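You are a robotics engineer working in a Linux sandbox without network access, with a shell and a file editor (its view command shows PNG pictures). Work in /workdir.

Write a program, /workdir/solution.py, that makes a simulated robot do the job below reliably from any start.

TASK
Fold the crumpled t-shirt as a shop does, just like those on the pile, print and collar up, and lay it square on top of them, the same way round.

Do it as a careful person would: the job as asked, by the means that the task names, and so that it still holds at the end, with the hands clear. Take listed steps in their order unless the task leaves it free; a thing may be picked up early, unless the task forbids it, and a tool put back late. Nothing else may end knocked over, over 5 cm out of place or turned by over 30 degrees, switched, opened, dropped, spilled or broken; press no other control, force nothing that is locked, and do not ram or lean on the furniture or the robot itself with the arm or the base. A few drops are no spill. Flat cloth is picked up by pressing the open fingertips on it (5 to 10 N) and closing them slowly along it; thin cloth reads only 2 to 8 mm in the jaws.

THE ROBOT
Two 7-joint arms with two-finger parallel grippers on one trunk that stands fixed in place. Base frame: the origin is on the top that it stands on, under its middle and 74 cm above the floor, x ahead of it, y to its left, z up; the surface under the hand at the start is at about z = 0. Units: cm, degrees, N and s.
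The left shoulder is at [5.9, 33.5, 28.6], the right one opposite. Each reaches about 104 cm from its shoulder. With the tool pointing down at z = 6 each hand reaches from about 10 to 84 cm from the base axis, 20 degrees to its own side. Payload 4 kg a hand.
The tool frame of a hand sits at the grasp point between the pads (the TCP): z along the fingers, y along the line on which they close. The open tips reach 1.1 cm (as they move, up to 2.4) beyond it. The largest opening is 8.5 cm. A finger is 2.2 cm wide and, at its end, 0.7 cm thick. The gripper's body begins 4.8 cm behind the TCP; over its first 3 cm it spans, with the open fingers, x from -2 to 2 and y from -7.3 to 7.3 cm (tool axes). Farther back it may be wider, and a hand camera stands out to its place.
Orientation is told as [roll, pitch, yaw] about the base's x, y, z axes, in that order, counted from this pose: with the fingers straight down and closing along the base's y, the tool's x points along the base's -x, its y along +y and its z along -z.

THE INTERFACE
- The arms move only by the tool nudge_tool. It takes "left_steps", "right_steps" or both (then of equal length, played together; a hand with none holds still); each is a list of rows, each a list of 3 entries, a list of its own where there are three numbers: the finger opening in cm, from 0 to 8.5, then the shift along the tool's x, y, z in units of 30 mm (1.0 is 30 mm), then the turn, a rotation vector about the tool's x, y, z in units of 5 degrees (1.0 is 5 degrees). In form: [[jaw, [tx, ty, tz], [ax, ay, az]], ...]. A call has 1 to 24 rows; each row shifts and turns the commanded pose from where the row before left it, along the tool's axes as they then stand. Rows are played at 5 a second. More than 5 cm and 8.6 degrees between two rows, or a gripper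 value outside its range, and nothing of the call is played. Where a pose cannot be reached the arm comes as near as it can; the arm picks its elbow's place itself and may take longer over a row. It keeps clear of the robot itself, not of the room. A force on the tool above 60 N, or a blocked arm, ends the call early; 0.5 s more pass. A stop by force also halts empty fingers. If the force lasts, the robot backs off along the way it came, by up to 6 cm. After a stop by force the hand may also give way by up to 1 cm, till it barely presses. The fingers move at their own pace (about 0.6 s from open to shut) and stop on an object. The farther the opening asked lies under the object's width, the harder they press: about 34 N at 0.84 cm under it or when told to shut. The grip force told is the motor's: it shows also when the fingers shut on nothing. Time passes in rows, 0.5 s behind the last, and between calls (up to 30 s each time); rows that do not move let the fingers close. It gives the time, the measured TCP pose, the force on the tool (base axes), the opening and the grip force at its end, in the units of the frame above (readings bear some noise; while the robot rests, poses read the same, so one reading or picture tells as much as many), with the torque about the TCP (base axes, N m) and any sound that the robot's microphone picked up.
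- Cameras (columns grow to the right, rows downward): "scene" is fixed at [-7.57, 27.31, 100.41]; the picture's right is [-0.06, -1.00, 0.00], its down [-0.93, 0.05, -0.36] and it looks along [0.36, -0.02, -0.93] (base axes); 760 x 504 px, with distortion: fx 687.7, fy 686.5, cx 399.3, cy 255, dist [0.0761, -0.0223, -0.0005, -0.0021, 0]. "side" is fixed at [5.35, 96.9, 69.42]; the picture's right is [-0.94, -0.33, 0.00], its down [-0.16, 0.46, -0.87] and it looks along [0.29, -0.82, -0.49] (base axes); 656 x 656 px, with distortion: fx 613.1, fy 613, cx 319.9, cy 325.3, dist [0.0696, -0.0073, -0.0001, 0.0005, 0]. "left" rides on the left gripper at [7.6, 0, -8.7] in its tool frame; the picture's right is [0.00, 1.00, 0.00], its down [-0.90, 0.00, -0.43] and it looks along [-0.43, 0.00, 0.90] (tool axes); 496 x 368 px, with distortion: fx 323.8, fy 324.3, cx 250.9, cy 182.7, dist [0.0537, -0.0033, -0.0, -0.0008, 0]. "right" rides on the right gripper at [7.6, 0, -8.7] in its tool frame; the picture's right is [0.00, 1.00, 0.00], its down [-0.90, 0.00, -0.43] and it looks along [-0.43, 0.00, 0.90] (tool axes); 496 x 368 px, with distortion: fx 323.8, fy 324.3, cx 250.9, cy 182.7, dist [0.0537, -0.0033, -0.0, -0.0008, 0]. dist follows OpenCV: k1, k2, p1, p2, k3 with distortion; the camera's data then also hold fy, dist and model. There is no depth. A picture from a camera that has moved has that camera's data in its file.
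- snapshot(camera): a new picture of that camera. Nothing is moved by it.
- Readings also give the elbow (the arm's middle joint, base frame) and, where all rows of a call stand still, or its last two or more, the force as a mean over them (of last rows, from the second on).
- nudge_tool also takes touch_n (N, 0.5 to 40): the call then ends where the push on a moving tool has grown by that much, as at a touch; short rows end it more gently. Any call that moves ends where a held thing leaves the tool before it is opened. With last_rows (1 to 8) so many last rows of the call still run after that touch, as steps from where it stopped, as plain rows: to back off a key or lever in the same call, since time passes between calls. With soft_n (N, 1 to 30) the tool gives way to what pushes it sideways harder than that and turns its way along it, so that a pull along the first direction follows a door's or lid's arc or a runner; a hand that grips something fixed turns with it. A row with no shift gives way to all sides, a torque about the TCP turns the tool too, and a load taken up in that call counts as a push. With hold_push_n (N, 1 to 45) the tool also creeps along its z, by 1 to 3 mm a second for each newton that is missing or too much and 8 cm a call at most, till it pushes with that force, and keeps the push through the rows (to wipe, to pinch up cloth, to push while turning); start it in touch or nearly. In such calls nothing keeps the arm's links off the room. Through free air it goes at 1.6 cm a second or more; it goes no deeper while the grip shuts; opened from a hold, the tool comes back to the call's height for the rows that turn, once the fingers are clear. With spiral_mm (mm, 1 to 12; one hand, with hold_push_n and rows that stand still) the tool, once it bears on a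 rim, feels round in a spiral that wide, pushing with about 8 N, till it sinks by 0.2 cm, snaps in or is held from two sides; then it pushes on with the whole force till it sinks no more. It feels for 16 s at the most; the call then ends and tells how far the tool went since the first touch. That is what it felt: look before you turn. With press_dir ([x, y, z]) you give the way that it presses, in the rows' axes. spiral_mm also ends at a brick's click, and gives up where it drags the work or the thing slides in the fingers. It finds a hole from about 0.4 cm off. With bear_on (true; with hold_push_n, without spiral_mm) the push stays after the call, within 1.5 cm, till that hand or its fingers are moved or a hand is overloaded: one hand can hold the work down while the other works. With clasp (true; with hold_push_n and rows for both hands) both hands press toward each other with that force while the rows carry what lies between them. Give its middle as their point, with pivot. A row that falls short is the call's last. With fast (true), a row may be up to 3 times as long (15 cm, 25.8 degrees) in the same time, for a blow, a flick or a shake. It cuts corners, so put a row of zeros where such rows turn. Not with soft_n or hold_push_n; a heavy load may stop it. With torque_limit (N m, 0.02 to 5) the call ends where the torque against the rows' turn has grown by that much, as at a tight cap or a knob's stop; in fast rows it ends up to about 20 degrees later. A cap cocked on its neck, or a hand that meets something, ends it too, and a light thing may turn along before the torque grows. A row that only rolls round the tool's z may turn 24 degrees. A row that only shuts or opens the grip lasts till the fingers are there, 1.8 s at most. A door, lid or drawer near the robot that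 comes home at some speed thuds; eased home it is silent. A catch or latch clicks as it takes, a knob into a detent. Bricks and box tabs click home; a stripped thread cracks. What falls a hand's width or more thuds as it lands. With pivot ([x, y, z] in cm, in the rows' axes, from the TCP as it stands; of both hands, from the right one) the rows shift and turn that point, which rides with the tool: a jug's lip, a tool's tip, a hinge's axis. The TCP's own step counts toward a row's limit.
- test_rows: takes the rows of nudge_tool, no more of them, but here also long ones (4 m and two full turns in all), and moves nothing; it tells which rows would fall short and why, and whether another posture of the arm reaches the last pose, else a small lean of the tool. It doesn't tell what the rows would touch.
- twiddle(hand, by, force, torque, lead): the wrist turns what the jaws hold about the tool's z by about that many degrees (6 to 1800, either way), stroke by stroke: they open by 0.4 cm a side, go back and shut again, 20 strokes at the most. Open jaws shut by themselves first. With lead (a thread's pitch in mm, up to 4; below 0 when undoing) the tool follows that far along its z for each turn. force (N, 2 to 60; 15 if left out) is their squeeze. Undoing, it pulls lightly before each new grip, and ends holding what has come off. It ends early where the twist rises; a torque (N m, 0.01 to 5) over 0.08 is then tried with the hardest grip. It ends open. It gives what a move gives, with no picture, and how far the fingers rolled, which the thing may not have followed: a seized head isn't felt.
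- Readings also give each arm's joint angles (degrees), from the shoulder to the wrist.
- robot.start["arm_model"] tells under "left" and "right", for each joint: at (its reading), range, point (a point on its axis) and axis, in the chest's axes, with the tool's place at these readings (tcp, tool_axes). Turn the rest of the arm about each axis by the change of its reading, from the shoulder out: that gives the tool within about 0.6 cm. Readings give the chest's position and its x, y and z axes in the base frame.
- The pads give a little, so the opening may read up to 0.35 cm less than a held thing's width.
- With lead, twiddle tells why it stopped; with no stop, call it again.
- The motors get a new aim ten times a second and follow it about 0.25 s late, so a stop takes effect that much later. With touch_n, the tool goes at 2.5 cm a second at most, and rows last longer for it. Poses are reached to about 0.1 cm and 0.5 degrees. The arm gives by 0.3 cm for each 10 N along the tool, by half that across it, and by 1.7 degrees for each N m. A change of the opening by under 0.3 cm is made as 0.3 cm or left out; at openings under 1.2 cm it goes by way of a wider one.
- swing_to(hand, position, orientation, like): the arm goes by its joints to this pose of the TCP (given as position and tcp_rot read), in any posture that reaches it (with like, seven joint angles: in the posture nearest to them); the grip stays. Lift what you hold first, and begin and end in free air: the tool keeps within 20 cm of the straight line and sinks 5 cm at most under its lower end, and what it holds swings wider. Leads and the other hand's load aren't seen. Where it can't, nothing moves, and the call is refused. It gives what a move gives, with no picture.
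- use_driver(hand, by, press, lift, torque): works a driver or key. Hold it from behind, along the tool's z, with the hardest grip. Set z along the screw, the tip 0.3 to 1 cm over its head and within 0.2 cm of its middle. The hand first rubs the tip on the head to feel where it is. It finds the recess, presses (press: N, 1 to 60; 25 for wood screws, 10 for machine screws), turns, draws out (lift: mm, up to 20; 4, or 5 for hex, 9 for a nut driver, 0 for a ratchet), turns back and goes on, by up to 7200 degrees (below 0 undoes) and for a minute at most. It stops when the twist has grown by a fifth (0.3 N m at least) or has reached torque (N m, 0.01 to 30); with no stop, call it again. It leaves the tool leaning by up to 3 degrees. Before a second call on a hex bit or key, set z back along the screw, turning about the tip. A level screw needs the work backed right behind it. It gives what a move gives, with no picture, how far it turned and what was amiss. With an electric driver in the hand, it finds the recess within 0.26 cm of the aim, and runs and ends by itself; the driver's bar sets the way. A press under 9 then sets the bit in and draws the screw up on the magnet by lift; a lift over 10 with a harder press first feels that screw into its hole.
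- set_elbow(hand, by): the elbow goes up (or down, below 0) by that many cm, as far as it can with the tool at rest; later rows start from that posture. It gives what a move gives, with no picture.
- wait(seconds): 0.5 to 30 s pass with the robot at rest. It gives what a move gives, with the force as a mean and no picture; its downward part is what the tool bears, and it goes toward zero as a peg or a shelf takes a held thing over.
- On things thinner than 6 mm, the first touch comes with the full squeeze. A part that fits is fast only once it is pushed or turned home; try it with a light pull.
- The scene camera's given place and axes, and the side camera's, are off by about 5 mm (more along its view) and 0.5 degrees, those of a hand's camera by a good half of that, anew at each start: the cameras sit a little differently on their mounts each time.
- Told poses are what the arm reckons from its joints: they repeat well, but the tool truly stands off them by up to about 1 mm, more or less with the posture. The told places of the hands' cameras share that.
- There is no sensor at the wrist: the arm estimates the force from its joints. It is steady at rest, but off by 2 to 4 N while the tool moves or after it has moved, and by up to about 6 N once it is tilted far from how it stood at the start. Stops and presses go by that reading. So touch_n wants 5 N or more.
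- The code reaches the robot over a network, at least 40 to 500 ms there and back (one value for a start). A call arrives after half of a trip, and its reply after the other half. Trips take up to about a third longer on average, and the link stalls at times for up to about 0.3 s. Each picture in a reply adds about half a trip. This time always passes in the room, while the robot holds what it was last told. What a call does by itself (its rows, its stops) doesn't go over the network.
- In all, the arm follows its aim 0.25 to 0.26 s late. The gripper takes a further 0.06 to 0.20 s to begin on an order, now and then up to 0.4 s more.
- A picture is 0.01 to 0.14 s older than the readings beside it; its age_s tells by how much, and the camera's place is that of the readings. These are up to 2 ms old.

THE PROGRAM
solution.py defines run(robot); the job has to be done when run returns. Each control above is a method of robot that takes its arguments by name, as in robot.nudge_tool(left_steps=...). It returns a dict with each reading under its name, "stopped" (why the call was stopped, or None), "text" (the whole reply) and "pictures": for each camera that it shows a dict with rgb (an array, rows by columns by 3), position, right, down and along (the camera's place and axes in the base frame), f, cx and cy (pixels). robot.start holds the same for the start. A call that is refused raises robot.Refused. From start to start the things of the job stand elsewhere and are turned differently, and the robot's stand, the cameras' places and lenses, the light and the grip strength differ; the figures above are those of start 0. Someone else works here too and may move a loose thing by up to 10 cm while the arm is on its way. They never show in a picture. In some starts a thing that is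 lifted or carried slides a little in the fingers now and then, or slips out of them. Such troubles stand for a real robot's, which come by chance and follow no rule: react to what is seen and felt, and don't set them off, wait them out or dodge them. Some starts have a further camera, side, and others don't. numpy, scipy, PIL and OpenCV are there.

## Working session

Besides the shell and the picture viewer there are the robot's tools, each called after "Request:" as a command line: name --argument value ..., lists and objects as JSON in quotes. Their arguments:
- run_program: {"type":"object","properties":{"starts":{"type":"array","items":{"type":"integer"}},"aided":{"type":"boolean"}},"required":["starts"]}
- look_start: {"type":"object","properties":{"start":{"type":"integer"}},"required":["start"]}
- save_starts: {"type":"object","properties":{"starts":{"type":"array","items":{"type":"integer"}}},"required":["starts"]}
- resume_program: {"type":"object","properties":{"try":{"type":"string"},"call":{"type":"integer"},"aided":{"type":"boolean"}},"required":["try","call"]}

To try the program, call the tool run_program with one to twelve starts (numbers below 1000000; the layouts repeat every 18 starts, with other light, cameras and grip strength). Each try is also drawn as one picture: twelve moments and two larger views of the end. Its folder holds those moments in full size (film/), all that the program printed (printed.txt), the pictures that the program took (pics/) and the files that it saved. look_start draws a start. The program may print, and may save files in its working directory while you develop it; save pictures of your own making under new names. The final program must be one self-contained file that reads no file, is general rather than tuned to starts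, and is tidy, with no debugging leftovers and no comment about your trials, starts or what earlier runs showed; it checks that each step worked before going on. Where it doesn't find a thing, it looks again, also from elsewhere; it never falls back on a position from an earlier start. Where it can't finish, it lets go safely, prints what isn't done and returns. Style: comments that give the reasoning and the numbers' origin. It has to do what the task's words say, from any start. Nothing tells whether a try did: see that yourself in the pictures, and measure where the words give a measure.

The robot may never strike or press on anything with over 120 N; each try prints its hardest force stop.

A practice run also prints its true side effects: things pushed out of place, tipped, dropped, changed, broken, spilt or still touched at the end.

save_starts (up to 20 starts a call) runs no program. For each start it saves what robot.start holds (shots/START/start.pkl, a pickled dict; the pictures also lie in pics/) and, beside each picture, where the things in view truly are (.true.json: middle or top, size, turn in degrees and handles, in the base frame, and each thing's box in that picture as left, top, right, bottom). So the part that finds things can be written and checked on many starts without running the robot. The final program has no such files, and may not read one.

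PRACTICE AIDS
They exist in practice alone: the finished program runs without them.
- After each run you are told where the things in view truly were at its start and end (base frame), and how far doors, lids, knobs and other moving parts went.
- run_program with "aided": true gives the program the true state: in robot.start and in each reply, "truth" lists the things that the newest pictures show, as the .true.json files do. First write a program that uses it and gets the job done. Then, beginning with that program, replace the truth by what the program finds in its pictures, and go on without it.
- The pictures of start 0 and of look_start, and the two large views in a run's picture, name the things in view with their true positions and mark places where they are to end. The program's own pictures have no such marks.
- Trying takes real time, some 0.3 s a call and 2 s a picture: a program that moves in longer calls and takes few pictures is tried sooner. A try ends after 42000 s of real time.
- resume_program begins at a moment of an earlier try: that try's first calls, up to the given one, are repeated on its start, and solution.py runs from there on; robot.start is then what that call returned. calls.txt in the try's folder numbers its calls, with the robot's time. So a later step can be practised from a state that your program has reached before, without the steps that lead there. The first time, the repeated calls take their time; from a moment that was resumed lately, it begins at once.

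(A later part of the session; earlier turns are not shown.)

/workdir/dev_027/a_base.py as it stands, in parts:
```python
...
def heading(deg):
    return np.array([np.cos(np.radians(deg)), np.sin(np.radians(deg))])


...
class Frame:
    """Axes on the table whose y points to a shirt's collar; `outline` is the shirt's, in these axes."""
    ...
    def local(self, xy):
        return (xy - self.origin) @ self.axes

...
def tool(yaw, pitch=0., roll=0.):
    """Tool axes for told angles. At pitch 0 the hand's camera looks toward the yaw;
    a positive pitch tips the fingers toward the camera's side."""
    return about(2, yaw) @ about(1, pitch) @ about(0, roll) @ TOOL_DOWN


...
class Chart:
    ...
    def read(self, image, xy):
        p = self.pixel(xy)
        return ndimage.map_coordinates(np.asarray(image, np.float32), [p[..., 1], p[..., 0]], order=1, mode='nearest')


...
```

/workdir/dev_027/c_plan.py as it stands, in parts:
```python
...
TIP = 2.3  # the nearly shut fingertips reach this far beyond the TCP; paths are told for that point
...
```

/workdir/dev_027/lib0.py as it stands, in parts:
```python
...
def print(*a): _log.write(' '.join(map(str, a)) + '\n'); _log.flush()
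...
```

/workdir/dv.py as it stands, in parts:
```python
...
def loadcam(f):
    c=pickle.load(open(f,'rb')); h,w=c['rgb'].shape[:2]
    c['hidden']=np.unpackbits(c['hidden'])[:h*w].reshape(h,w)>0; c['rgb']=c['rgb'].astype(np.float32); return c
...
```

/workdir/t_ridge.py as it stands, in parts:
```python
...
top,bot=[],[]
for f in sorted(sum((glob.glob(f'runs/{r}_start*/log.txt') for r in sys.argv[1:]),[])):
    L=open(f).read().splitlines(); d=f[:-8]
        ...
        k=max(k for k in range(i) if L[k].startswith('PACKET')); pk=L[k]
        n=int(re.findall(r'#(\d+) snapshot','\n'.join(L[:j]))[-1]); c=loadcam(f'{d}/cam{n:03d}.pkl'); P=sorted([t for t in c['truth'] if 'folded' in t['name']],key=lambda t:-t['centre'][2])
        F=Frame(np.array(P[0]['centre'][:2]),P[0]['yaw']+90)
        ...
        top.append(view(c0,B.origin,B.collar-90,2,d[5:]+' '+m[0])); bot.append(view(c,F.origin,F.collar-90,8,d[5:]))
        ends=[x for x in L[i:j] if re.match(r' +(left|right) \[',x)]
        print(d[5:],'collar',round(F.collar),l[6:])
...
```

```bash
cd /workdir && cat dev/c_plan.py dev/d_arms.py
```

```text
# ---------------------------------------------------------------- planning the arms

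TIP = 2.3  # the nearly shut fingertips reach this far beyond the TCP; paths are told for that point
SELF_GAP = 1.5  # kept between the robot's own parts, beyond the balls that cover them
APPROACH = 11  # the height from which the fingertips go straight down
LEAN_STEP = 9
LEANS = np.array([(x, y) for x in range(-63, 64, LEAN_STEP) for y in range(-63, 64, LEAN_STEP)
                  if np.hypot(x, y) < 68], float)
LEAN_CHANGE = np.linalg.norm(LEANS[:, None] - LEANS, axis=-1)
FIXED_PARTS = {h: np.vstack([MAST, column_balls(OTHER[h])]) for h in HANDS}


def leaned(yaw, lean):
    """Tool axes at this yaw, with the hand's body leaning from upright by the level vector `lean` (degrees)."""
    lean = np.asarray(lean, float)
    axis = np.stack([-lean[..., 1], lean[..., 0], 0 * lean[..., 0]], -1)
    tilt = Rotation.from_rotvec(axis.reshape(-1, 3), degrees=True).as_matrix().reshape(lean.shape[:-1] + (3, 3))
    return tilt @ tool(yaw)


def joints_for(hand, tip, R):
    return inverse(hand, tip - TIP * R[..., 2], R)


def slack(room, hand, q, other=None):
    """The least room (cm) that postures q leave to anything; 4 degrees to a joint's end count as 1 cm."""
    lost = np.isnan(q).any(-1)
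    q = np.nan_to_num(q)
    balls = arm_balls(hand, q)
    gaps = [room.clearance(balls), gap_between(balls, FIXED_PARTS[hand]) - SELF_GAP,
            gap_between(balls[..., -len(HAND_BALLS):, :], column_balls(hand)) - SELF_GAP,
            (JOINT_LIMIT - (8, 5, 0, 3, 70, 5, 14) - abs(q)).min(-1) / 4,
            (q[..., 3] - 26) / 5, (q[..., 5] - 14) / 4]  # a straight elbow or wrist is singular
    if other is not None:
        gaps.append(gap_between(balls, other) - SELF_GAP)
    return np.where(lost, -20, np.min(gaps, 0))


def real_slack(room, paths):
    """The least room left along the joint paths {hand: q} of both arms, once their elbows have drifted."""
    real = {h: drifted(h, q) if len(q) > 1 else q for h, q in paths.items()}
    balls = {h: arm_balls(h, q) for h, q in real.items()}
    gaps = [gap_between(*balls.values()) - 0.8]
    for h, q in real.items():
        gaps += [room.clearance(balls[h]), gap_between(balls[h], FIXED_PARTS[h]), (q[:, 5] - 4) / 4]
    return min(gap.min() for gap in gaps)


class Way:
    """How a pinched point is to be carried: the fingertips' points, and how far the cloth has turned at each.
    The jaws close along the bearing `closing`, give or take `play`, and may then twist the cloth by `give`;
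    `wish` are the leans that suit the cloth best. With `ends_level`, both fingertips come down together.
    At the point with the index `pause`, the elbows are brought back to where they were planned."""

    def __init__(self, tips, turns=0, closing=0, play=30, wish=0., give=35, ends_level=False, pause=None):
        self.tips, self.closing, self.play, self.give = np.asarray(tips, float), closing, play, give
        self.pause = pause
        self.turns, self.ends_level = np.broadcast_to(np.asarray(turns, float), len(self.tips)), ends_level
        self.wish = np.broadcast_to(wish, (len(self.tips), 2))

    def holds(self, room, hand):
        """The ways for this hand to pinch, best first: (cost, yaws, lean). Both fingertips must meet the
        table together, so the hand may lean only about the line on which they close."""
        off, side, pitch = np.array(list(itertools.product(np.linspace(-self.play, self.play, 1 + 2 * (self.play // 15)),
                                                           (90, -90), range(-48, 49, 8)))).T
        yaw = self.closing + side + off
        lean = heading(yaw).T * pitch[:, None]
        R = leaned(yaw, lean)
        room_left = np.minimum(*(slack(room, hand, joints_for(hand, self.tips[0] + z * UP, R)) for z in (0, APPROACH)))
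        # The last joint is at mid range with the camera outward; it must not run into its end on the way.
        azimuth = np.unwrap(bearing((self.tips - SHOULDER[hand]).T), period=360)
        wound = wrap(yaw - azimuth[0] - 180)[:, None] + self.turns - azimuth + azimuth[0]
        twist = np.clip(np.clip(wound, -140, 140) - wound, -self.give, self.give) * np.minimum(np.arange(len(azimuth)) / 3, 1)
        wound = abs(wound + twist).max(1)
        cost = (((lean - self.wish[0]) ** 2).sum(1) / 600 + (off / 40) ** 2 + np.maximum(1.5 - room_left, 0) ** 2
                + (np.maximum(wound - 120, 0) / 30) ** 2 + (abs(twist).max(1) / 30) ** 2)
        return [(cost[i], yaw[i] + self.turns + twist[i], lean[i])
                for i in np.argsort(cost) if room_left[i] > 0 and wound[i] < 160]


class Track:
    """A way with a hand on it: the tool's yaw and lean at each point."""

    def __init__(self, hand, way, yaws, lean):
        self.hand, self.way, self.tips, self.wish, self.yaws = hand, way, way.tips.copy(), way.wish, yaws
        self.leans = np.tile(lean, (len(self.tips), 1))

    def axes(self):
        return leaned(self.yaws, self.leans)

    def joints(self):
        return joints_for(self.hand, self.tips, self.axes())

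    def balls(self):
        return arm_balls(self.hand, np.nan_to_num(self.joints()))

    def poses(self):
        return [(tip - TIP * R[:, 2], R) for tip, R in zip(self.tips, self.axes())]

    def choose_leans(self, room, other):
        """Lean as little as reach and clearance allow: a shortest path over a grid of leans."""
        R = leaned(self.yaws[:, None], np.broadcast_to(LEANS, (len(self.tips),) + LEANS.shape))
        room_left = slack(room, self.hand, joints_for(self.hand, self.tips[:, None], R), other[:, None])
        cost = ((LEANS - self.wish[:, None]) ** 2).sum(-1) / 900 + 3 * np.maximum(1.2 - room_left, 0) ** 2 + 30 * (room_left < 0)
        cost[-1] += self.way.ends_level * (LEANS @ heading(self.yaws[-1] + 90) / 3) ** 2
        change = np.where(LEAN_CHANGE < 2.3 * LEAN_STEP, (LEAN_CHANGE / 14) ** 2, 1e4)
        total, back = (np.linalg.norm(LEANS - self.leans[0], axis=-1) / 8) ** 2 + cost[1], []
        for row in cost[2:]:
            ways = total[:, None] + change
            back.append(ways.argmin(0))
            total = ways.min(0) + row
        nodes = [int(total.argmin())]
        for step in back[::-1]:
            nodes.append(step[nodes[-1]])
        self.leans[1:] = LEANS[nodes[::-1]]


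class Carry:
    """Tracks that are played together, with the resting posture of a hand that has none.
    Unless the cloth is `held` already, the hands first come down on it from above."""

    def __init__(self, room, tracks, held=False):
        self.room, self.tracks, self.hands, self.rest = room, tracks, [t.hand for t in tracks], {}
        for t in tracks:
            t.choose_leans(room, np.full((len(t.tips), 1, 4), (0, 0, -99, 1)))
        if len(tracks) == 1:
            idle, t = OTHER[tracks[0].hand], tracks[0]
            cloth = np.array([[x, y, z, 8] for x, y, top in t.tips for z in (0, top / 2)])
            self.rest[idle] = parking(room, idle, np.vstack([t.balls()[::2, 5::2].reshape(-1, 4), cloth]))
        for t in (tracks + tracks[::-1][1:]):
            if self.least_slack() > 1.2:
                break
            t.choose_leans(room, self.beside(t))
        self.slack = self.least_slack() if held else min(self.least_slack(), self.choose_approach())
        if self.slack > 0:
            paths = {t.hand: t.joints() if held else np.vstack([self.approach[t.hand], t.joints()]) for t in tracks}
            pause, rest = tracks[0].way.pause, {h: q[None] for h, q in self.rest.items()}
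            for part in (slice(pause + 2), slice(pause + 1, None)) if pause else (slice(None),):
                self.slack = min(self.slack, real_slack(room, rest | {h: q[part] for h, q in paths.items()}))
        self.strain = sum(((t.leans - t.wish)[[0, -1]] ** 2).sum() / 600 + ((t.leans - t.wish) ** 2).sum(1).mean() / 900
                          for t in tracks) + max(1.2 - self.slack, 0) ** 2

    def beside(self, track):
        other = OTHER[track.hand]
        if other in self.rest:
            return np.tile(arm_balls(other, self.rest[other]), (len(track.tips), 1, 1))
        return next(t.balls() for t in self.tracks if t.hand == other)

    def least_slack(self):
        # A jump of a wrist joint means that it would have to turn through its end.
        return min(-20 if abs(np.diff(t.joints(), axis=0)).max() > 100 else
                   slack(self.room, t.hand, t.joints(), self.beside(t)).min() for t in self.tracks)

    def choose_approach(self):
        """The postures from which the hands go down to pinch: two hands start a little apart, so that the
        second can swing in beside the first. Returns the room that they leave."""
        middle, options = np.mean([t.tips[0] for t in self.tracks], 0), []
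        for spread in (0, 2, 4):
            q = {t.hand: joints_for(t.hand, t.tips[0] + APPROACH * UP + spread * unit(t.tips[0] - middle), t.axes()[0])
                 for t in self.tracks} | self.rest
            balls = {h: arm_balls(h, np.nan_to_num(q[h])) for h in HANDS}
            room_left = min(slack(self.room, h, q[h], balls[OTHER[h]]) for h in self.hands)
            options.append((min(room_left, 1) + min(gap_between(*balls.values()), 7) / 10 - spread / 100, room_left, q))
        _, room_left, self.approach = max(options, key=lambda o: o[0])
        return room_left

    def paths(self, first, end=None):
        return {t.hand: t.poses()[first:end] for t in self.tracks}


def plan_carry(room, ways, orders=None, tries=3):
    """The best Carry along these ways (one or two), or None."""
    options = []
    for hands in orders or itertools.permutations(HANDS, len(ways)):
        holds = [way.holds(room, hand)[:18] for hand, way in zip(hands, ways)]
        if not all(holds):
            continue
        apart = np.full([len(some) for some in holds], 9.)
        for height in (0, APPROACH) if len(ways) > 1 else ():
            spread = unit(ways[0].tips[0] - ways[1].tips[0]) * 2 * (height > 0)
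            first, second = (np.array([arm_balls(hand, np.nan_to_num(joints_for(
                hand, way.tips[0] + height * UP + sign * spread, leaned(yaws[0], lean)))) for _, yaws, lean in some])
                for hand, way, some, sign in zip(hands, ways, holds, (1, -1)))
            apart = np.minimum(apart, gap_between(first[:, None], second) - SELF_GAP)
        for pick in np.argwhere(apart > 0):
            chosen = [some[i] for some, i in zip(holds, pick)]
            options.append((sum(c[0] for c in chosen) + max(1.5 - apart[tuple(pick)], 0) ** 2, hands, chosen))
    best, tried = None, []
    for cost, hands, chosen in sorted(options, key=lambda o: o[0]):
        yaws = np.array([c[1][0] for c in chosen])
        if any(hands == h and abs(wrap(yaws - y)).max() < 40 for h, y in tried):
            continue
        tried.append((hands, yaws))
        carry = Carry(room, [Track(h, way, *hold[1:]) for h, way, hold in zip(hands, ways, chosen)])
        carry.strain += cost / 3
        if carry.slack > 0 and (best is None or carry.strain < best.strain):
            best = carry
        if len(tried) >= tries or (best and best.strain < 2):
            break
    return best


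def route(room, hand, start, goal, other):
    """Joint waypoints from start to goal, clear of everything and above the cloth; None if there are none."""
    ends = np.array([start, goal], float)
    least = min(0.5, slack(room, hand, ends, other).min() - 0.3)
    floor = min(11, (arm_balls(hand, ends)[..., 2] - arm_balls(hand, ends)[..., 3]).min() - 1)

    def free(a, b):
        q = np.linspace(a, b, 3 + int(abs(b - a)[:4].max() / 4 + abs(b - a)[4:].max() / 15))
        balls = arm_balls(hand, q)
        return slack(room, hand, q, other).min() >= least and (balls[..., 2] - balls[..., 3]).min() >= floor

    # Detours lead through postures with the arm drawn in or raised. The shortest way is tried,
    # and a blocked piece of it struck off, till one is free.
    vias = np.array([[b, lean, 0, bend, 0, wrist, ends[:, 6].mean()] for b in range(-160, 161, 20) for lean, bend, wrist in
                     ((-12, 100, 92), (-25, 125, 80), (-8, 78, 108), (10, 95, 75), (-30, 100, 108), (5, 125, 50), (-38, 135, 75))])
    nodes = np.vstack([ends, vias[slack(room, hand, vias, other) > 0.5]])
    apart = abs(nodes[:, None] - nodes) @ (1, 1, .5, .7, .2, .3, .1)
    length, tested = apart + 25, set()
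    length[2:, 2:][apart[2:, 2:] > 110] = np.inf
    for _ in range(150):
        before = dijkstra(length, indices=1, return_predecessors=True)[1]
        if before[0] < 0:
            break
        way = [0]
        while way[-1] != 1:
            way.append(before[way[-1]])
        for a, b in zip(way, way[1:]):
            if (a, b) not in tested and not free(nodes[a], nodes[b]):
                length[a, b] = length[b, a] = np.inf
                break
            tested.add((a, b))
        else:
            return list(nodes[way[1:]])
    return None


def drawn_in(room, hand, start=None):
    """The postures in which an arm can wait; with `start`, those that the wall does not cut off from there."""
    q = np.array([[b, lean, 0, bend, 0, 180 - lean - bend, 0] for b in range(-130, 131, 10)
                  for lean, bend in ((-10, 100), (-20, 122))], float)
    if start is None:
        return q
    reached = [p for p in q[slack(room, hand, q) > 0.5] if route(room, hand, start, p, None)]
    return np.array(reached) if reached else q


def parking(room, hand, away_from):
    """The drawn-in posture that keeps the arm farthest from these balls."""
    q = room.waiting[hand]
    apart = gap_between(arm_balls(hand, q)[:, 5:], away_from)
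    score = np.minimum(apart, 28) - 10 * np.maximum(1.5 - slack(room, hand, q), 0) - abs(q[:, 0]) / 40
    return q[score.argmax()]


# ---------------------------------------------------------------- moving the arms

class Arms:
    """The robot's calls in base-frame terms."""

    def __init__(self, robot, room):
        self.robot, self.room, self.state = robot, room, robot.start
        self.jaw = {h: 8.5 for h in HANDS}

    def pose(self, hand):
        roll, pitch, yaw = self.state[hand + '_tcp_rot']
        return np.array(self.state[hand + '_position'], float), tool(yaw, pitch, roll)

    def tip(self, hand):
        p, R = self.pose(hand)
        return p + TIP * R[:, 2]

    def stance(self, hand):
        """The tool's yaw and lean, as `leaned` takes them."""
        R = self.pose(hand)[1]
        lean = unit(-R[:2, 2]) * np.degrees(np.arccos(min(1, -R[2, 2])))
        return told_angles((leaned(0, lean) @ TOOL_DOWN).T @ R)[2], lean

    def joints(self, hand):
        return np.array(self.state[hand + '_joint angles'], float)

    def drift(self, hand):
        """How far the elbow is from its place above the line from shoulder to wrist."""
        planned = inverse(hand, *self.pose(hand))
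        return np.nan_to_num(np.linalg.norm(forward(hand, planned)[0] - forward(hand, self.joints(hand))[0]))

    def gap(self, hand):
        return self.state[hand + '_finger_gap']

    def mark(self, name, cam):
        return dict(cam, rgb=balanced(cam['rgb']), hidden=hidden_by_robot(cam, name, {h: self.joints(h) for h in HANDS}))

    def picture(self, name):
        return self.mark(name, self.robot.snapshot(camera=name)['pictures'][name])

    def _send(self, rows, **options):
        self.state = self.robot.nudge_tool(**{h + '_steps': r for h, r in rows.items()}, **options)

    def play(self, paths, stride=4.8, **options):
        """Run the hands through lists of poses; True if they arrived. A row that falls short ends its call,
        so the rest is sent again from there, without the pose that was out of reach."""
        goals = list(zip(*paths.values()))
        while goals:
            here = {h: self.pose(h) for h in paths}
            rows, leg_of_row = {h: [] for h in paths}, []
            for leg, goal in enumerate(goals):
                steps = {h: (p - here[h][0], turn_between(here[h][1], R)) for h, (p, R) in zip(paths, goal)}
                n = max(1 + int(max(np.linalg.norm(d) / stride, np.linalg.norm(w) / 8.3)) for d, w in steps.values())
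                for (h, (d, w)), pose in zip(steps.items(), goal):
                    for i in range(n):
                        R = here[h][1] @ Rotation.from_rotvec(w * i / n, degrees=True).as_matrix()
                        rows[h].append([float(self.jaw[h]), (R.T @ d / n / 3).tolist(), (w / n / 5).tolist()])
                    here[h] = pose
                leg_of_row += [leg] * n
            self._send({h: r[:24] for h, r in rows.items()}, **options)
            if self.state['stopped']:
                return False
            short = re.search(r'as far as the arm can: row (\d+)', self.state['text'])
            goals = goals[leg_of_row[int(short[1]) - 1] + 1:] if short else goals[(leg_of_row + [len(goals)])[min(24, len(leg_of_row))]:]
        return all(np.linalg.norm(self.pose(h)[0] - path[-1][0]) < 3 for h, path in paths.items())

    def must_play(self, paths, **options):
        """Like play, but only the cloth's slipping out may end the move early."""
        if not self.play(paths, **options) and 'left the tool' not in (self.state['stopped'] or ''):
            raise Trouble('an arm did not get along its way: %s' % (self.state['stopped'] or 'out of reach'))

    def work_jaws(self, openings, **options):
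        self._send({h: [[float(w), [0, 0, 0], [0, 0, 0]] for w in ws] for h, ws in openings.items()}, **options)
        self.jaw.update({h: ws[-1] for h, ws in openings.items()})

    def settle(self, hand):
        """Brings a drifted elbow back. The tool strays by about 1.5 cm during a swing that moves it by 10."""
        (p, R), drift = self.pose(hand), self.drift(hand)
        for q in np.linspace(self.joints(hand), inverse(hand, p, R), 1 + round(drift / 10 + 0.4))[1:]:
            try:
                self.state = self.robot.swing_to(hand=hand, position=p.tolist(), orientation=told_angles(R).tolist(),
                                                 like=q.tolist())
            except self.robot.Refused:
                return

    def _swing(self, hand, goal):
        """By the joints, in pieces whose bow stays well within the 20 cm that swing_to allows."""
        start = self.joints(hand)
        pieces = 1 + int(abs(goal - start)[0] * 0.011)
        for q in np.linspace(start, goal, pieces + 1)[1:]:
            _, wrist, R = forward(hand, q)
            p = wrist + WRIST_TO_TCP * R[:, 2]
            try:
                self.state = self.robot.swing_to(hand=hand, position=p.tolist(), orientation=told_angles(R).tolist(),
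                                                 like=q.tolist())
            except self.robot.Refused:
                _, wrists, axes = forward(hand, np.linspace(self.joints(hand), q, 12)[1:])
                self.play({hand: list(zip(wrists + WRIST_TO_TCP * axes[..., 2], axes))})
            if np.linalg.norm(self.pose(hand)[0] - p) > 2:
                raise Trouble('the %s arm did not get to where it was sent' % hand)

    def find_ways(self, goals, making_way=True):
        """Moves [(hand, waypoints)] that bring the arms to these postures, one making way if need be."""
        orders = [[(h, goals[h]) for h in order] for order in itertools.permutations(goals)]
        for h in HANDS if making_way else ():
            passing = np.vstack([arm_balls(OTHER[h], q) for q in
                                 np.linspace(self.joints(OTHER[h]), goals.get(OTHER[h], self.joints(OTHER[h])), 4)])
            orders.append([(h, parking(self.room, h, passing))] + [(k, goals[k]) for k in (OTHER[h], h) if k in goals])
        for order in orders:
            now, moves = {h: self.joints(h) for h in HANDS}, []
            for hand, goal in order:
                way = route(self.room, hand, now[hand], goal, arm_balls(OTHER[hand], now[OTHER[hand]]))
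                if way is None or slack(self.room, hand, goal, arm_balls(OTHER[hand], now[OTHER[hand]])) < -0.5:
                    break
                moves.append((hand, way))
                now[hand] = goal
            else:
                return moves
        return None

    def travel(self, goals):
        moves = self.find_ways(goals)
        if moves is None:
            raise Trouble('no free way for the arms')
        for hand, way in moves:
            for q in way:
                if abs(q - self.joints(hand)).max() > 3:
                    self._swing(hand, q)
```

```bash
cd /workdir && cat > t_rel.py <<'E'
# t_rel.py RUNS: fingertips at the pinch and at the release of the climb
from dv import *
import re,sys,ast
def parse(x):
    m=re.match(r' +(left|right) (\[.*?\]) (\[.*?\]) F (\[.*?\]) gap (\S+)',x); r=ast.literal_eval(m[3]); R=tool(r[2],r[1],r[0])
    return m[1],np.array(ast.literal_eval(m[2]))+TIP*R[:,2],R,np.array(ast.literal_eval(m[4])),float(m[5])
for f in sorted(sum((glob.glob(f'runs/{r}_start*/log.txt') for r in sys.argv[1:]),[])):
    L=open(f).read().splitlines(); d=f[:-8]
    for i,l in enumerate(L):
        if not l.startswith('CLIMB'): continue
        j=next((j for j in range(i,len(L)) if L[j].startswith(('ON PILE','FAULT'))),None)
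        if j is None or l.count("'")<4: continue
        k=max(k for k in range(i) if L[k].startswith('PACKET')); pk=L[k]
        n=int(re.findall(r'#(\d+) snapshot','\n'.join(L[:j]))[-1]); c=loadcam(f'{d}/cam{n:03d}.pkl'); P=sorted([t for t in c['truth'] if 'folded' in t['name']],key=lambda t:-t['centre'][2])
        F=Frame(np.array(P[0]['centre'][:2]),P[0]['yaw']+90)
        a=next(a for a in range(i,j) if re.search(r"steps': (1[5-9]|2\d), '\w+_steps': (1[5-9]|2\d)}",L[a]))
        s=''
        for h,p,R,Fo,g in sorted((parse(x) for x in L[a+1:a+6] if re.match(r' +(left|right) \[',x) and L.index(x)<a+4),key=lambda o:F.local(o[1][:2])[0])[:2]:
            s+=' | xy %s z %.1f back %3.0f side %3.0f Fz %4.1f gap %.2f'%(F.local(p[:2]).round(1),p[2]-6.2,np.degrees(np.arcsin(-R[:2,2]@heading(F.collar))),np.degrees(np.arcsin(-R[:2,2]@heading(F.collar-90))),Fo[2],g)
        print(d[5:],s)
E
python3 t_rel.py 026 027; python3 t_ridge.py 026 >/dev/null
```

```text
026_start37  | xy [-6.7 -9.5] z 1.2 back  -3 side -28 Fz  4.7 gap 0.65 | xy [ 7. -9.] z 1.6 back  -8 side  -2 Fz  3.4 gap 0.68
026_start40  | xy [ -6.4 -10.4] z 1.7 back  39 side -37 Fz  5.2 gap 0.52 | xy [ 7.1 -9.7] z 1.4 back -26 side   8 Fz  0.5 gap 0.61
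026_start41  | xy [-6.7 -9.7] z 1.9 back  33 side -45 Fz  8.3 gap 0.72 | xy [ 7.  -9.3] z 1.5 back  27 side  -4 Fz  3.5 gap 0.64
026_start43  | xy [-6.4 -9.8] z 1.5 back   0 side  -0 Fz  1.3 gap 0.63 | xy [ 6.8 -9.5] z 1.4 back -20 side   2 Fz  0.9 gap 0.41
026_start44  | xy [-6.7 -9.2] z 1.1 back   6 side -11 Fz  1.2 gap 0.61 | xy [ 6.8 -9.2] z 1.3 back  -9 side   2 Fz  3.7 gap 0.64
026_start46  | xy [-7.1 -9.2] z 1.3 back  24 side -12 Fz  2.7 gap 0.45 | xy [ 6.8 -8.7] z 1.3 back  -8 side   4 Fz  2.7 gap 0.56
026_start49  | xy [-7.5 -8.8] z 1.4 back  22 side -14 Fz  2.4 gap 0.60 | xy [ 6. -9.] z 1.3 back  -7 side   5 Fz  3.0 gap 0.64
026_start52  | xy [-7.7 -9.3] z 1.3 back  18 side  -3 Fz  4.3 gap 0.73 | xy [ 5.9 -9.4] z 1.3 back  -9 side   2 Fz  0.4 gap 0.64
026_start53  | xy [-7.1 -9.3] z 1.6 back -16 side  -7 Fz  1.4 gap 0.68 | xy [ 6.6 -9.4] z 1.5 back  16 side   7 Fz  0.6 gap 0.58
027_start54  | xy [-7.3 -7.8] z 1.1 back  -2 side  -9 Fz  2.9 gap 0.50 | xy [ 6.2 -8.5] z 1.3 back -20 side  -3 Fz  6.7 gap 0.43
027_start56  | xy [-5.  -9.4] z 1.7 back  33 side -27 Fz 11.9 gap 0.44 | xy [  7.1 -10. ] z 1.4 back  -9 side   1 Fz  3.1 gap 0.68
027_start56  | xy [-6.4 -8.3] z 1.4 back  41 side -26 Fz  7.6 gap 0.48 | xy [ 7.1 -8.7] z 1.3 back  -9 side   1 Fz  2.1 gap 0.68
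027_start57  | xy [-6.9 -8.8] z 1.4 back  20 side   3 Fz  3.5 gap 0.67 | xy [ 6.7 -9.2] z 1.3 back  -5 side   8 Fz  4.4 gap 0.67
027_start57  | xy [-7.6 -7.9] z 1.5 back  28 side   8 Fz 11.7 gap 0.65 | xy [ 6.1 -8.5] z 1.0 back  -5 side   8 Fz  3.4 gap 0.72
027_start58  | xy [-6.9 -8.8] z 1.9 back  41 side -35 Fz  9.0 gap 0.64 | xy [ 6.6 -9.4] z 1.7 back -26 side   7 Fz  4.3 gap 0.72
027_start60  | xy [-6.9 -8.9] z 1.6 back  12 side  -5 Fz  3.9 gap 0.68 | xy [ 6.4 -9.4] z 1.3 back -17 side  22 Fz -0.5 gap 0.65
027_start62  | xy [ -6.7 -10.9] z 1.5 back   6 side -11 Fz  3.7 gap 0.60 | xy [  7.  -11.2] z 1.5 back  -9 side   3 Fz  3.7 gap 0.60
027_start63  | xy [-7.6 -9.1] z 1.6 back  29 side  -2 Fz  1.8 gap 0.65 | xy [  5.9 -10.3] z 1.7 back  -2 side   9 Fz  1.4 gap 0.32
027_start64  | xy [-7.4 -8.7] z 1.3 back  24 side -12 Fz  6.1 gap 0.51 | xy [ 6.3 -9.3] z 1.2 back  -8 side   4 Fz  4.6 gap 0.43
027_start65  | xy [-7.  -8.9] z 1.5 back  14 side -35 Fz  7.5 gap 0.76 | xy [ 6.5 -9.3] z 1.0 back -12 side  -5 Fz  9.5 gap 0.69
027_start66  | xy [-7.5 -8.7] z 1.6 back  20 side -15 Fz  5.8 gap 0.60 | xy [ 6.  -9.6] z 1.4 back  -2 side  18 Fz  4.1 gap 0.60
027_start69  | xy [ -7.1 -10.5] z 1.3 back  16 side -34 Fz  9.2 gap 0.48 | xy [  6.5 -10.6] z 1.2 back  -9 side   3 Fz  0.9 gap 0.53
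```

View /workdir/view/a.png

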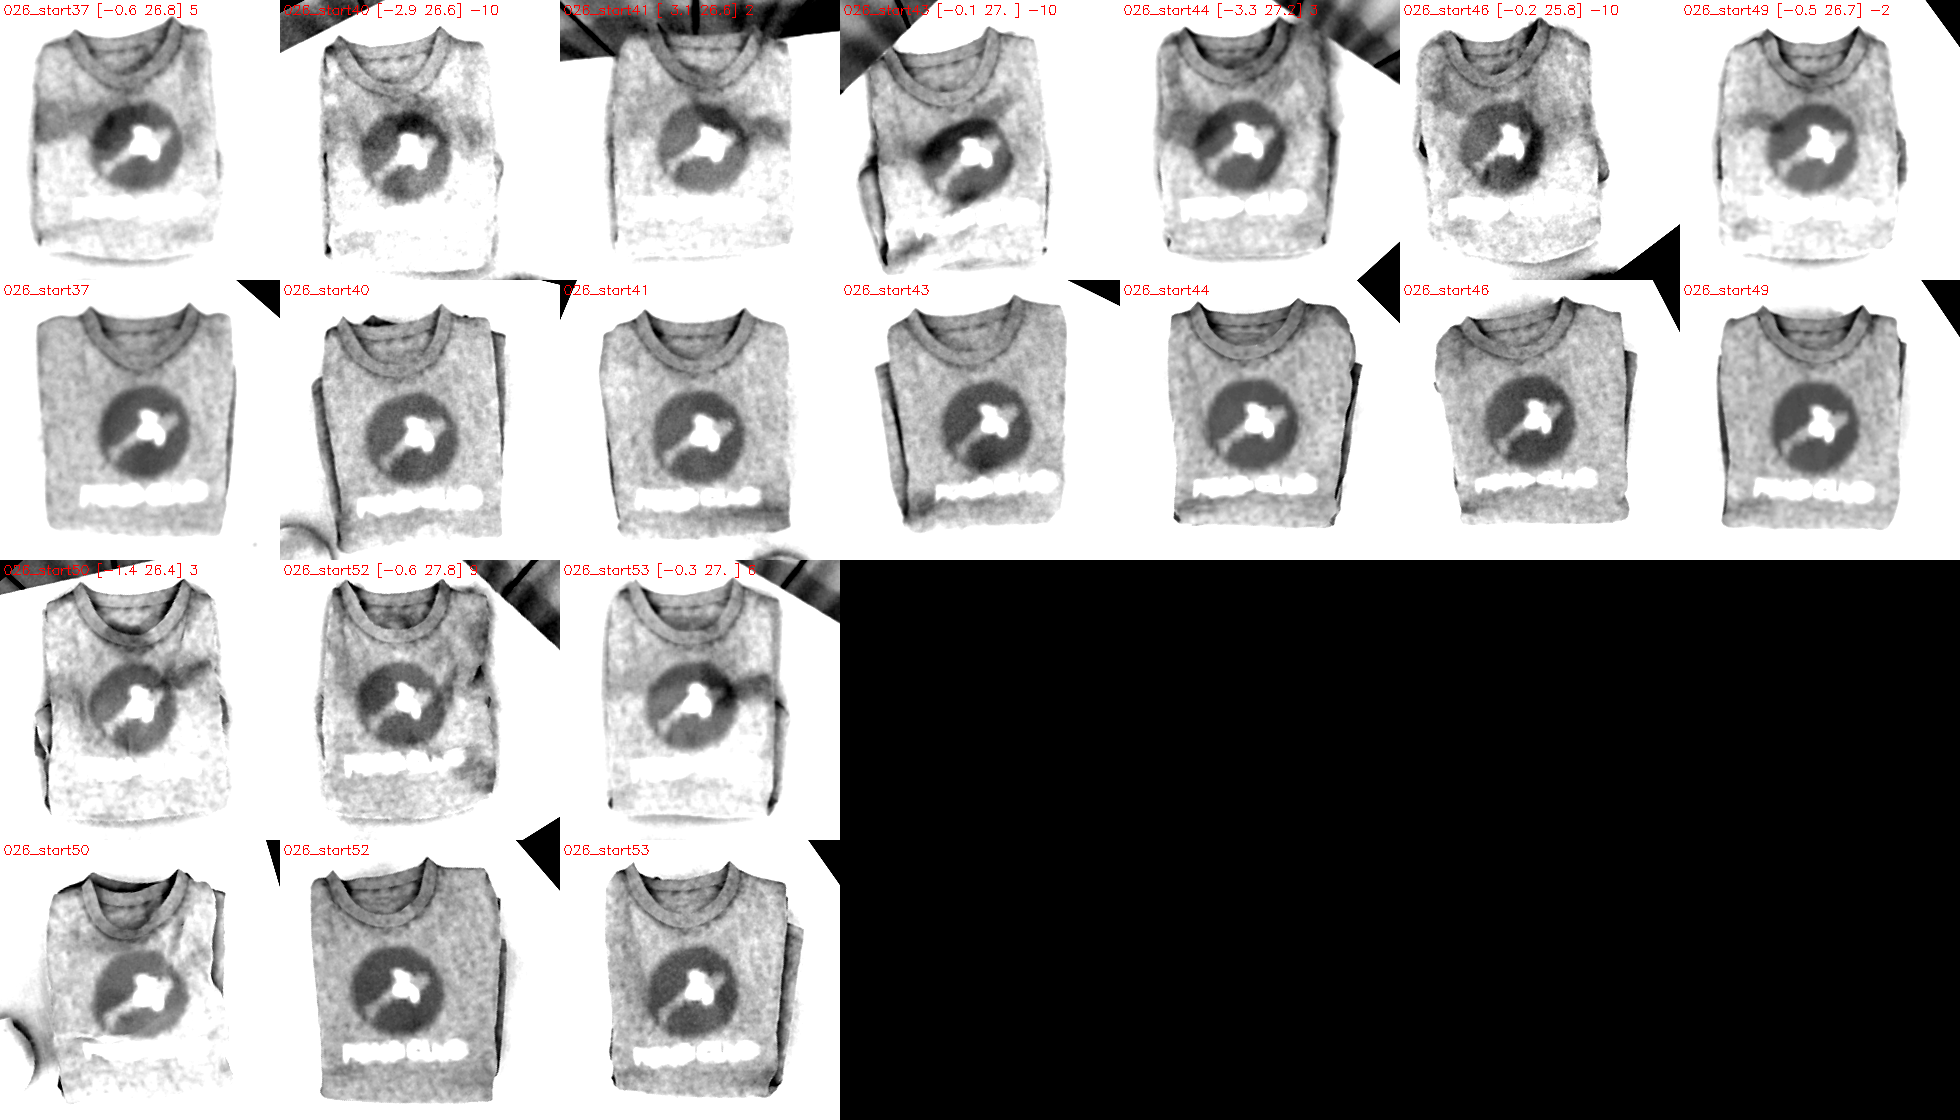

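```bash
cd /workdir && cat t_end.py && python3 t_end.py 026 027
```

```text
from dv import *
import sys,os
for d in sorted(sum((glob.glob(f'runs/{r}_start*') for r in sys.argv[1:]),[])):
    L=open(d+'/log.txt').read()
    if 'ON PILE' not in L: continue
    c=loadcam(sorted(glob.glob(f'{d}/cam*.pkl'))[-1]); P=sorted([t for t in c['truth'] if 'folded' in t['name']],key=lambda t:-t['centre'][2]); t=[t for t in c['truth'] if 'neck' in t]
    if not P or not t or t[0]['top_z']<7: continue
    t=t[0]; F=Frame(np.array(P[0]['centre'][:2]),P[0]['yaw']+90)
    if 'first' not in globals(): first=1; print(t); print(P[0])
    pk=[l for l in L.splitlines() if l.startswith('PACKET')][-1].replace('np.float64','')
    print(d[5:],'corners',F.local(np.array(t['corners'])[:,:2]).round(1).tolist(),'top',t['top_z'],'mid',F.local(np.array(t['centre'][:2])).round(1),pk[pk.index('[(')-0:pk.index(')]')+2].replace('(','').replace(')',''))
{'name': 'teal t-shirt', 'centre': [34.5, -44.9, 7.5], 'corners': [[23.5, -37.8, 8.3], [25.8, -54.8, 8.7], [47.5, -51.9, 7.5], [42.8, -32.9, 8.1]], 'top_z': 9.7, 'own_corners': [[41.5, -36.9, 7.0], [41.7, -45.7, 7.3], [41.1, -46.5, 7.2], [37.2, -45.5, 8.1]], 'lies_open': 0.3, 'neck': [45.8, -42.9, 6.4]}
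{'name': 'folded teal t-shirt', 'centre': [35.6, -44.8, 5.2], 'size': [18.9, 22.9, 2.1], 'yaw': -79.0, 'tilt': 0, 'foot_top_z': [4.2, 6.2]}
026_start37 corners [[-9.2, -10.5], [7.9, -11.5], [9.2, 10.3], [-10.3, 9.3]] top 9.7 mid [-0.1 -1.1] [16.8, 17.4, 17.8, 18.4, 17.9]
026_start40 corners [[-8.5, -12.8], [8.2, -11.9], [6.9, 10.0], [-8.0, 10.6]] top 9.7 mid [-0.9 -2.7] [16.3, 16.3, 16.9, 17.5, 16.6]
026_start41 corners [[-7.9, -12.2], [9.0, -10.9], [8.9, 8.9], [-9.8, 8.7]] top 9.7 mid [-0.2 -2.1] [17.1, 17.4, 18.0, 17.9, 17.5]
026_start43 corners [[-8.0, -11.6], [7.0, -10.9], [8.1, 11.4], [-9.4, 9.3]] top 10.0 mid [-0.2 -0.9] [16.7, 16.6, 17.5, 18.9, 17.1]
026_start44 corners [[-9.1, 10.4], [-8.8, -10.0], [7.5, -10.7], [8.2, 10.5]] top 9.6 mid [-0.1 -0.4] [16.3, 16.4, 17.3, 17.3, 16.4]
026_start46 corners [[-9.2, 9.8], [-8.0, -10.6], [9.1, -10.1], [8.5, 11.2]] top 10.4 mid [-0.4 -0.5] [16.7, 16.7, 17.6, 17.8, 16.8]
026_start49 corners [[-9.2, 9.7], [-9.6, -10.0], [7.9, -10.2], [8.1, 10.3]] top 9.8 mid [-0.6 -0.7] [16.0, 16.7, 18.7, 18.5, 17.3]
026_start50 corners [[-7.2, -12.9], [9.4, -10.6], [6.6, 9.6], [-8.9, 8.2]] top 11.1 mid [-0.4 -2.8] [16.7, 17.1, 18.6, 19.0, 17.9]
026_start52 corners [[-10.9, 10.1], [-9.6, -11.4], [7.6, -11.7], [6.7, 11.4]] top 9.3 mid [-1.2 -1.2] [15.8, 16.0, 17.3, 17.5, 16.8]
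026_start53 corners [[-9.9, 9.6], [-9.5, -10.1], [8.2, -10.4], [8.4, 9.9]] top 9.5 mid [-0.4 -1. ] [16.7, 16.7, 17.3, 17.5, 16.9]Traceback (most recent call last):
  File "/workdir/t_end.py", line 11, in <module>
    print(d[5:],'corners',F.local(np.array(t['corners'])[:,:2]).round(1).tolist(),'top',t['top_z'],'mid',F.local(np.array(t['centre'][:2])).round(1),pk[pk.index('[(')-0:pk.index(')]')+2].replace('(','').replace(')',''))
                                                                                                                                                        ~~~~~~~~^^^^^^
ValueError: substring not found
```

```bash
cd /workdir && cat seq.py && python3 seq.py 027 68:0-26
```

```text
# seq.py RUN start:from-to ... : top views (base x up) of each sighting, with the action that followed
from dv import *
from t_t1 import sees
import sys,re
ims=[]
for a in sys.argv[2:]:
    s,r=a.split(':'); lo,hi=map(int,r.split('-')); S=sees(sys.argv[1],s)
    acts=[' '.join(m[0]+m[1]+m[2] for m in re.findall(r'^(?:LAY (\w+).*flip (.)|(TUCK|SLIDE|CLIMB|TROUBLE|span \d+|held F))',b,re.M)) for b in re.split(r'^SEE',open(f'runs/{sys.argv[1]}_start{s}/log.txt').read(),flags=re.M)[1:]]
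    for k in range(lo,hi+1):
        if k>=len(S) or not S[k]: break
        cams=[loadcam(f) for f in S[k][-2:]]; t=[t for t in cams[-1]['truth'] if 'neck' in t][0]
        ch=Chart(t['centre'][:2],30,5,-90); W=[ch.warp(c,.8,c['rgb'],cloth_pixels(c['rgb'])) for c in cams]; im=max(W,key=lambda w:w[1].sum())[0][::-1]; im=(255*(im.clip(0,255)/255)**.75).astype(np.uint8).copy()
        for l,p in zip('hHsSn',t['own_corners']+[t['neck']]):
            u,v=ch.pixel(p[:2]); cv2.putText(im,l,(int(u)-4,ch.n-int(v)+4),0,.45,(255,0,0),1)
        cv2.putText(im,f"{s}:{k} {t['lies_open']} > {acts[k]}",(3,14),0,.45,(220,0,0),1); ims.append(im)
tile(ims,min(6,len(ims)),'view/a.png')
```

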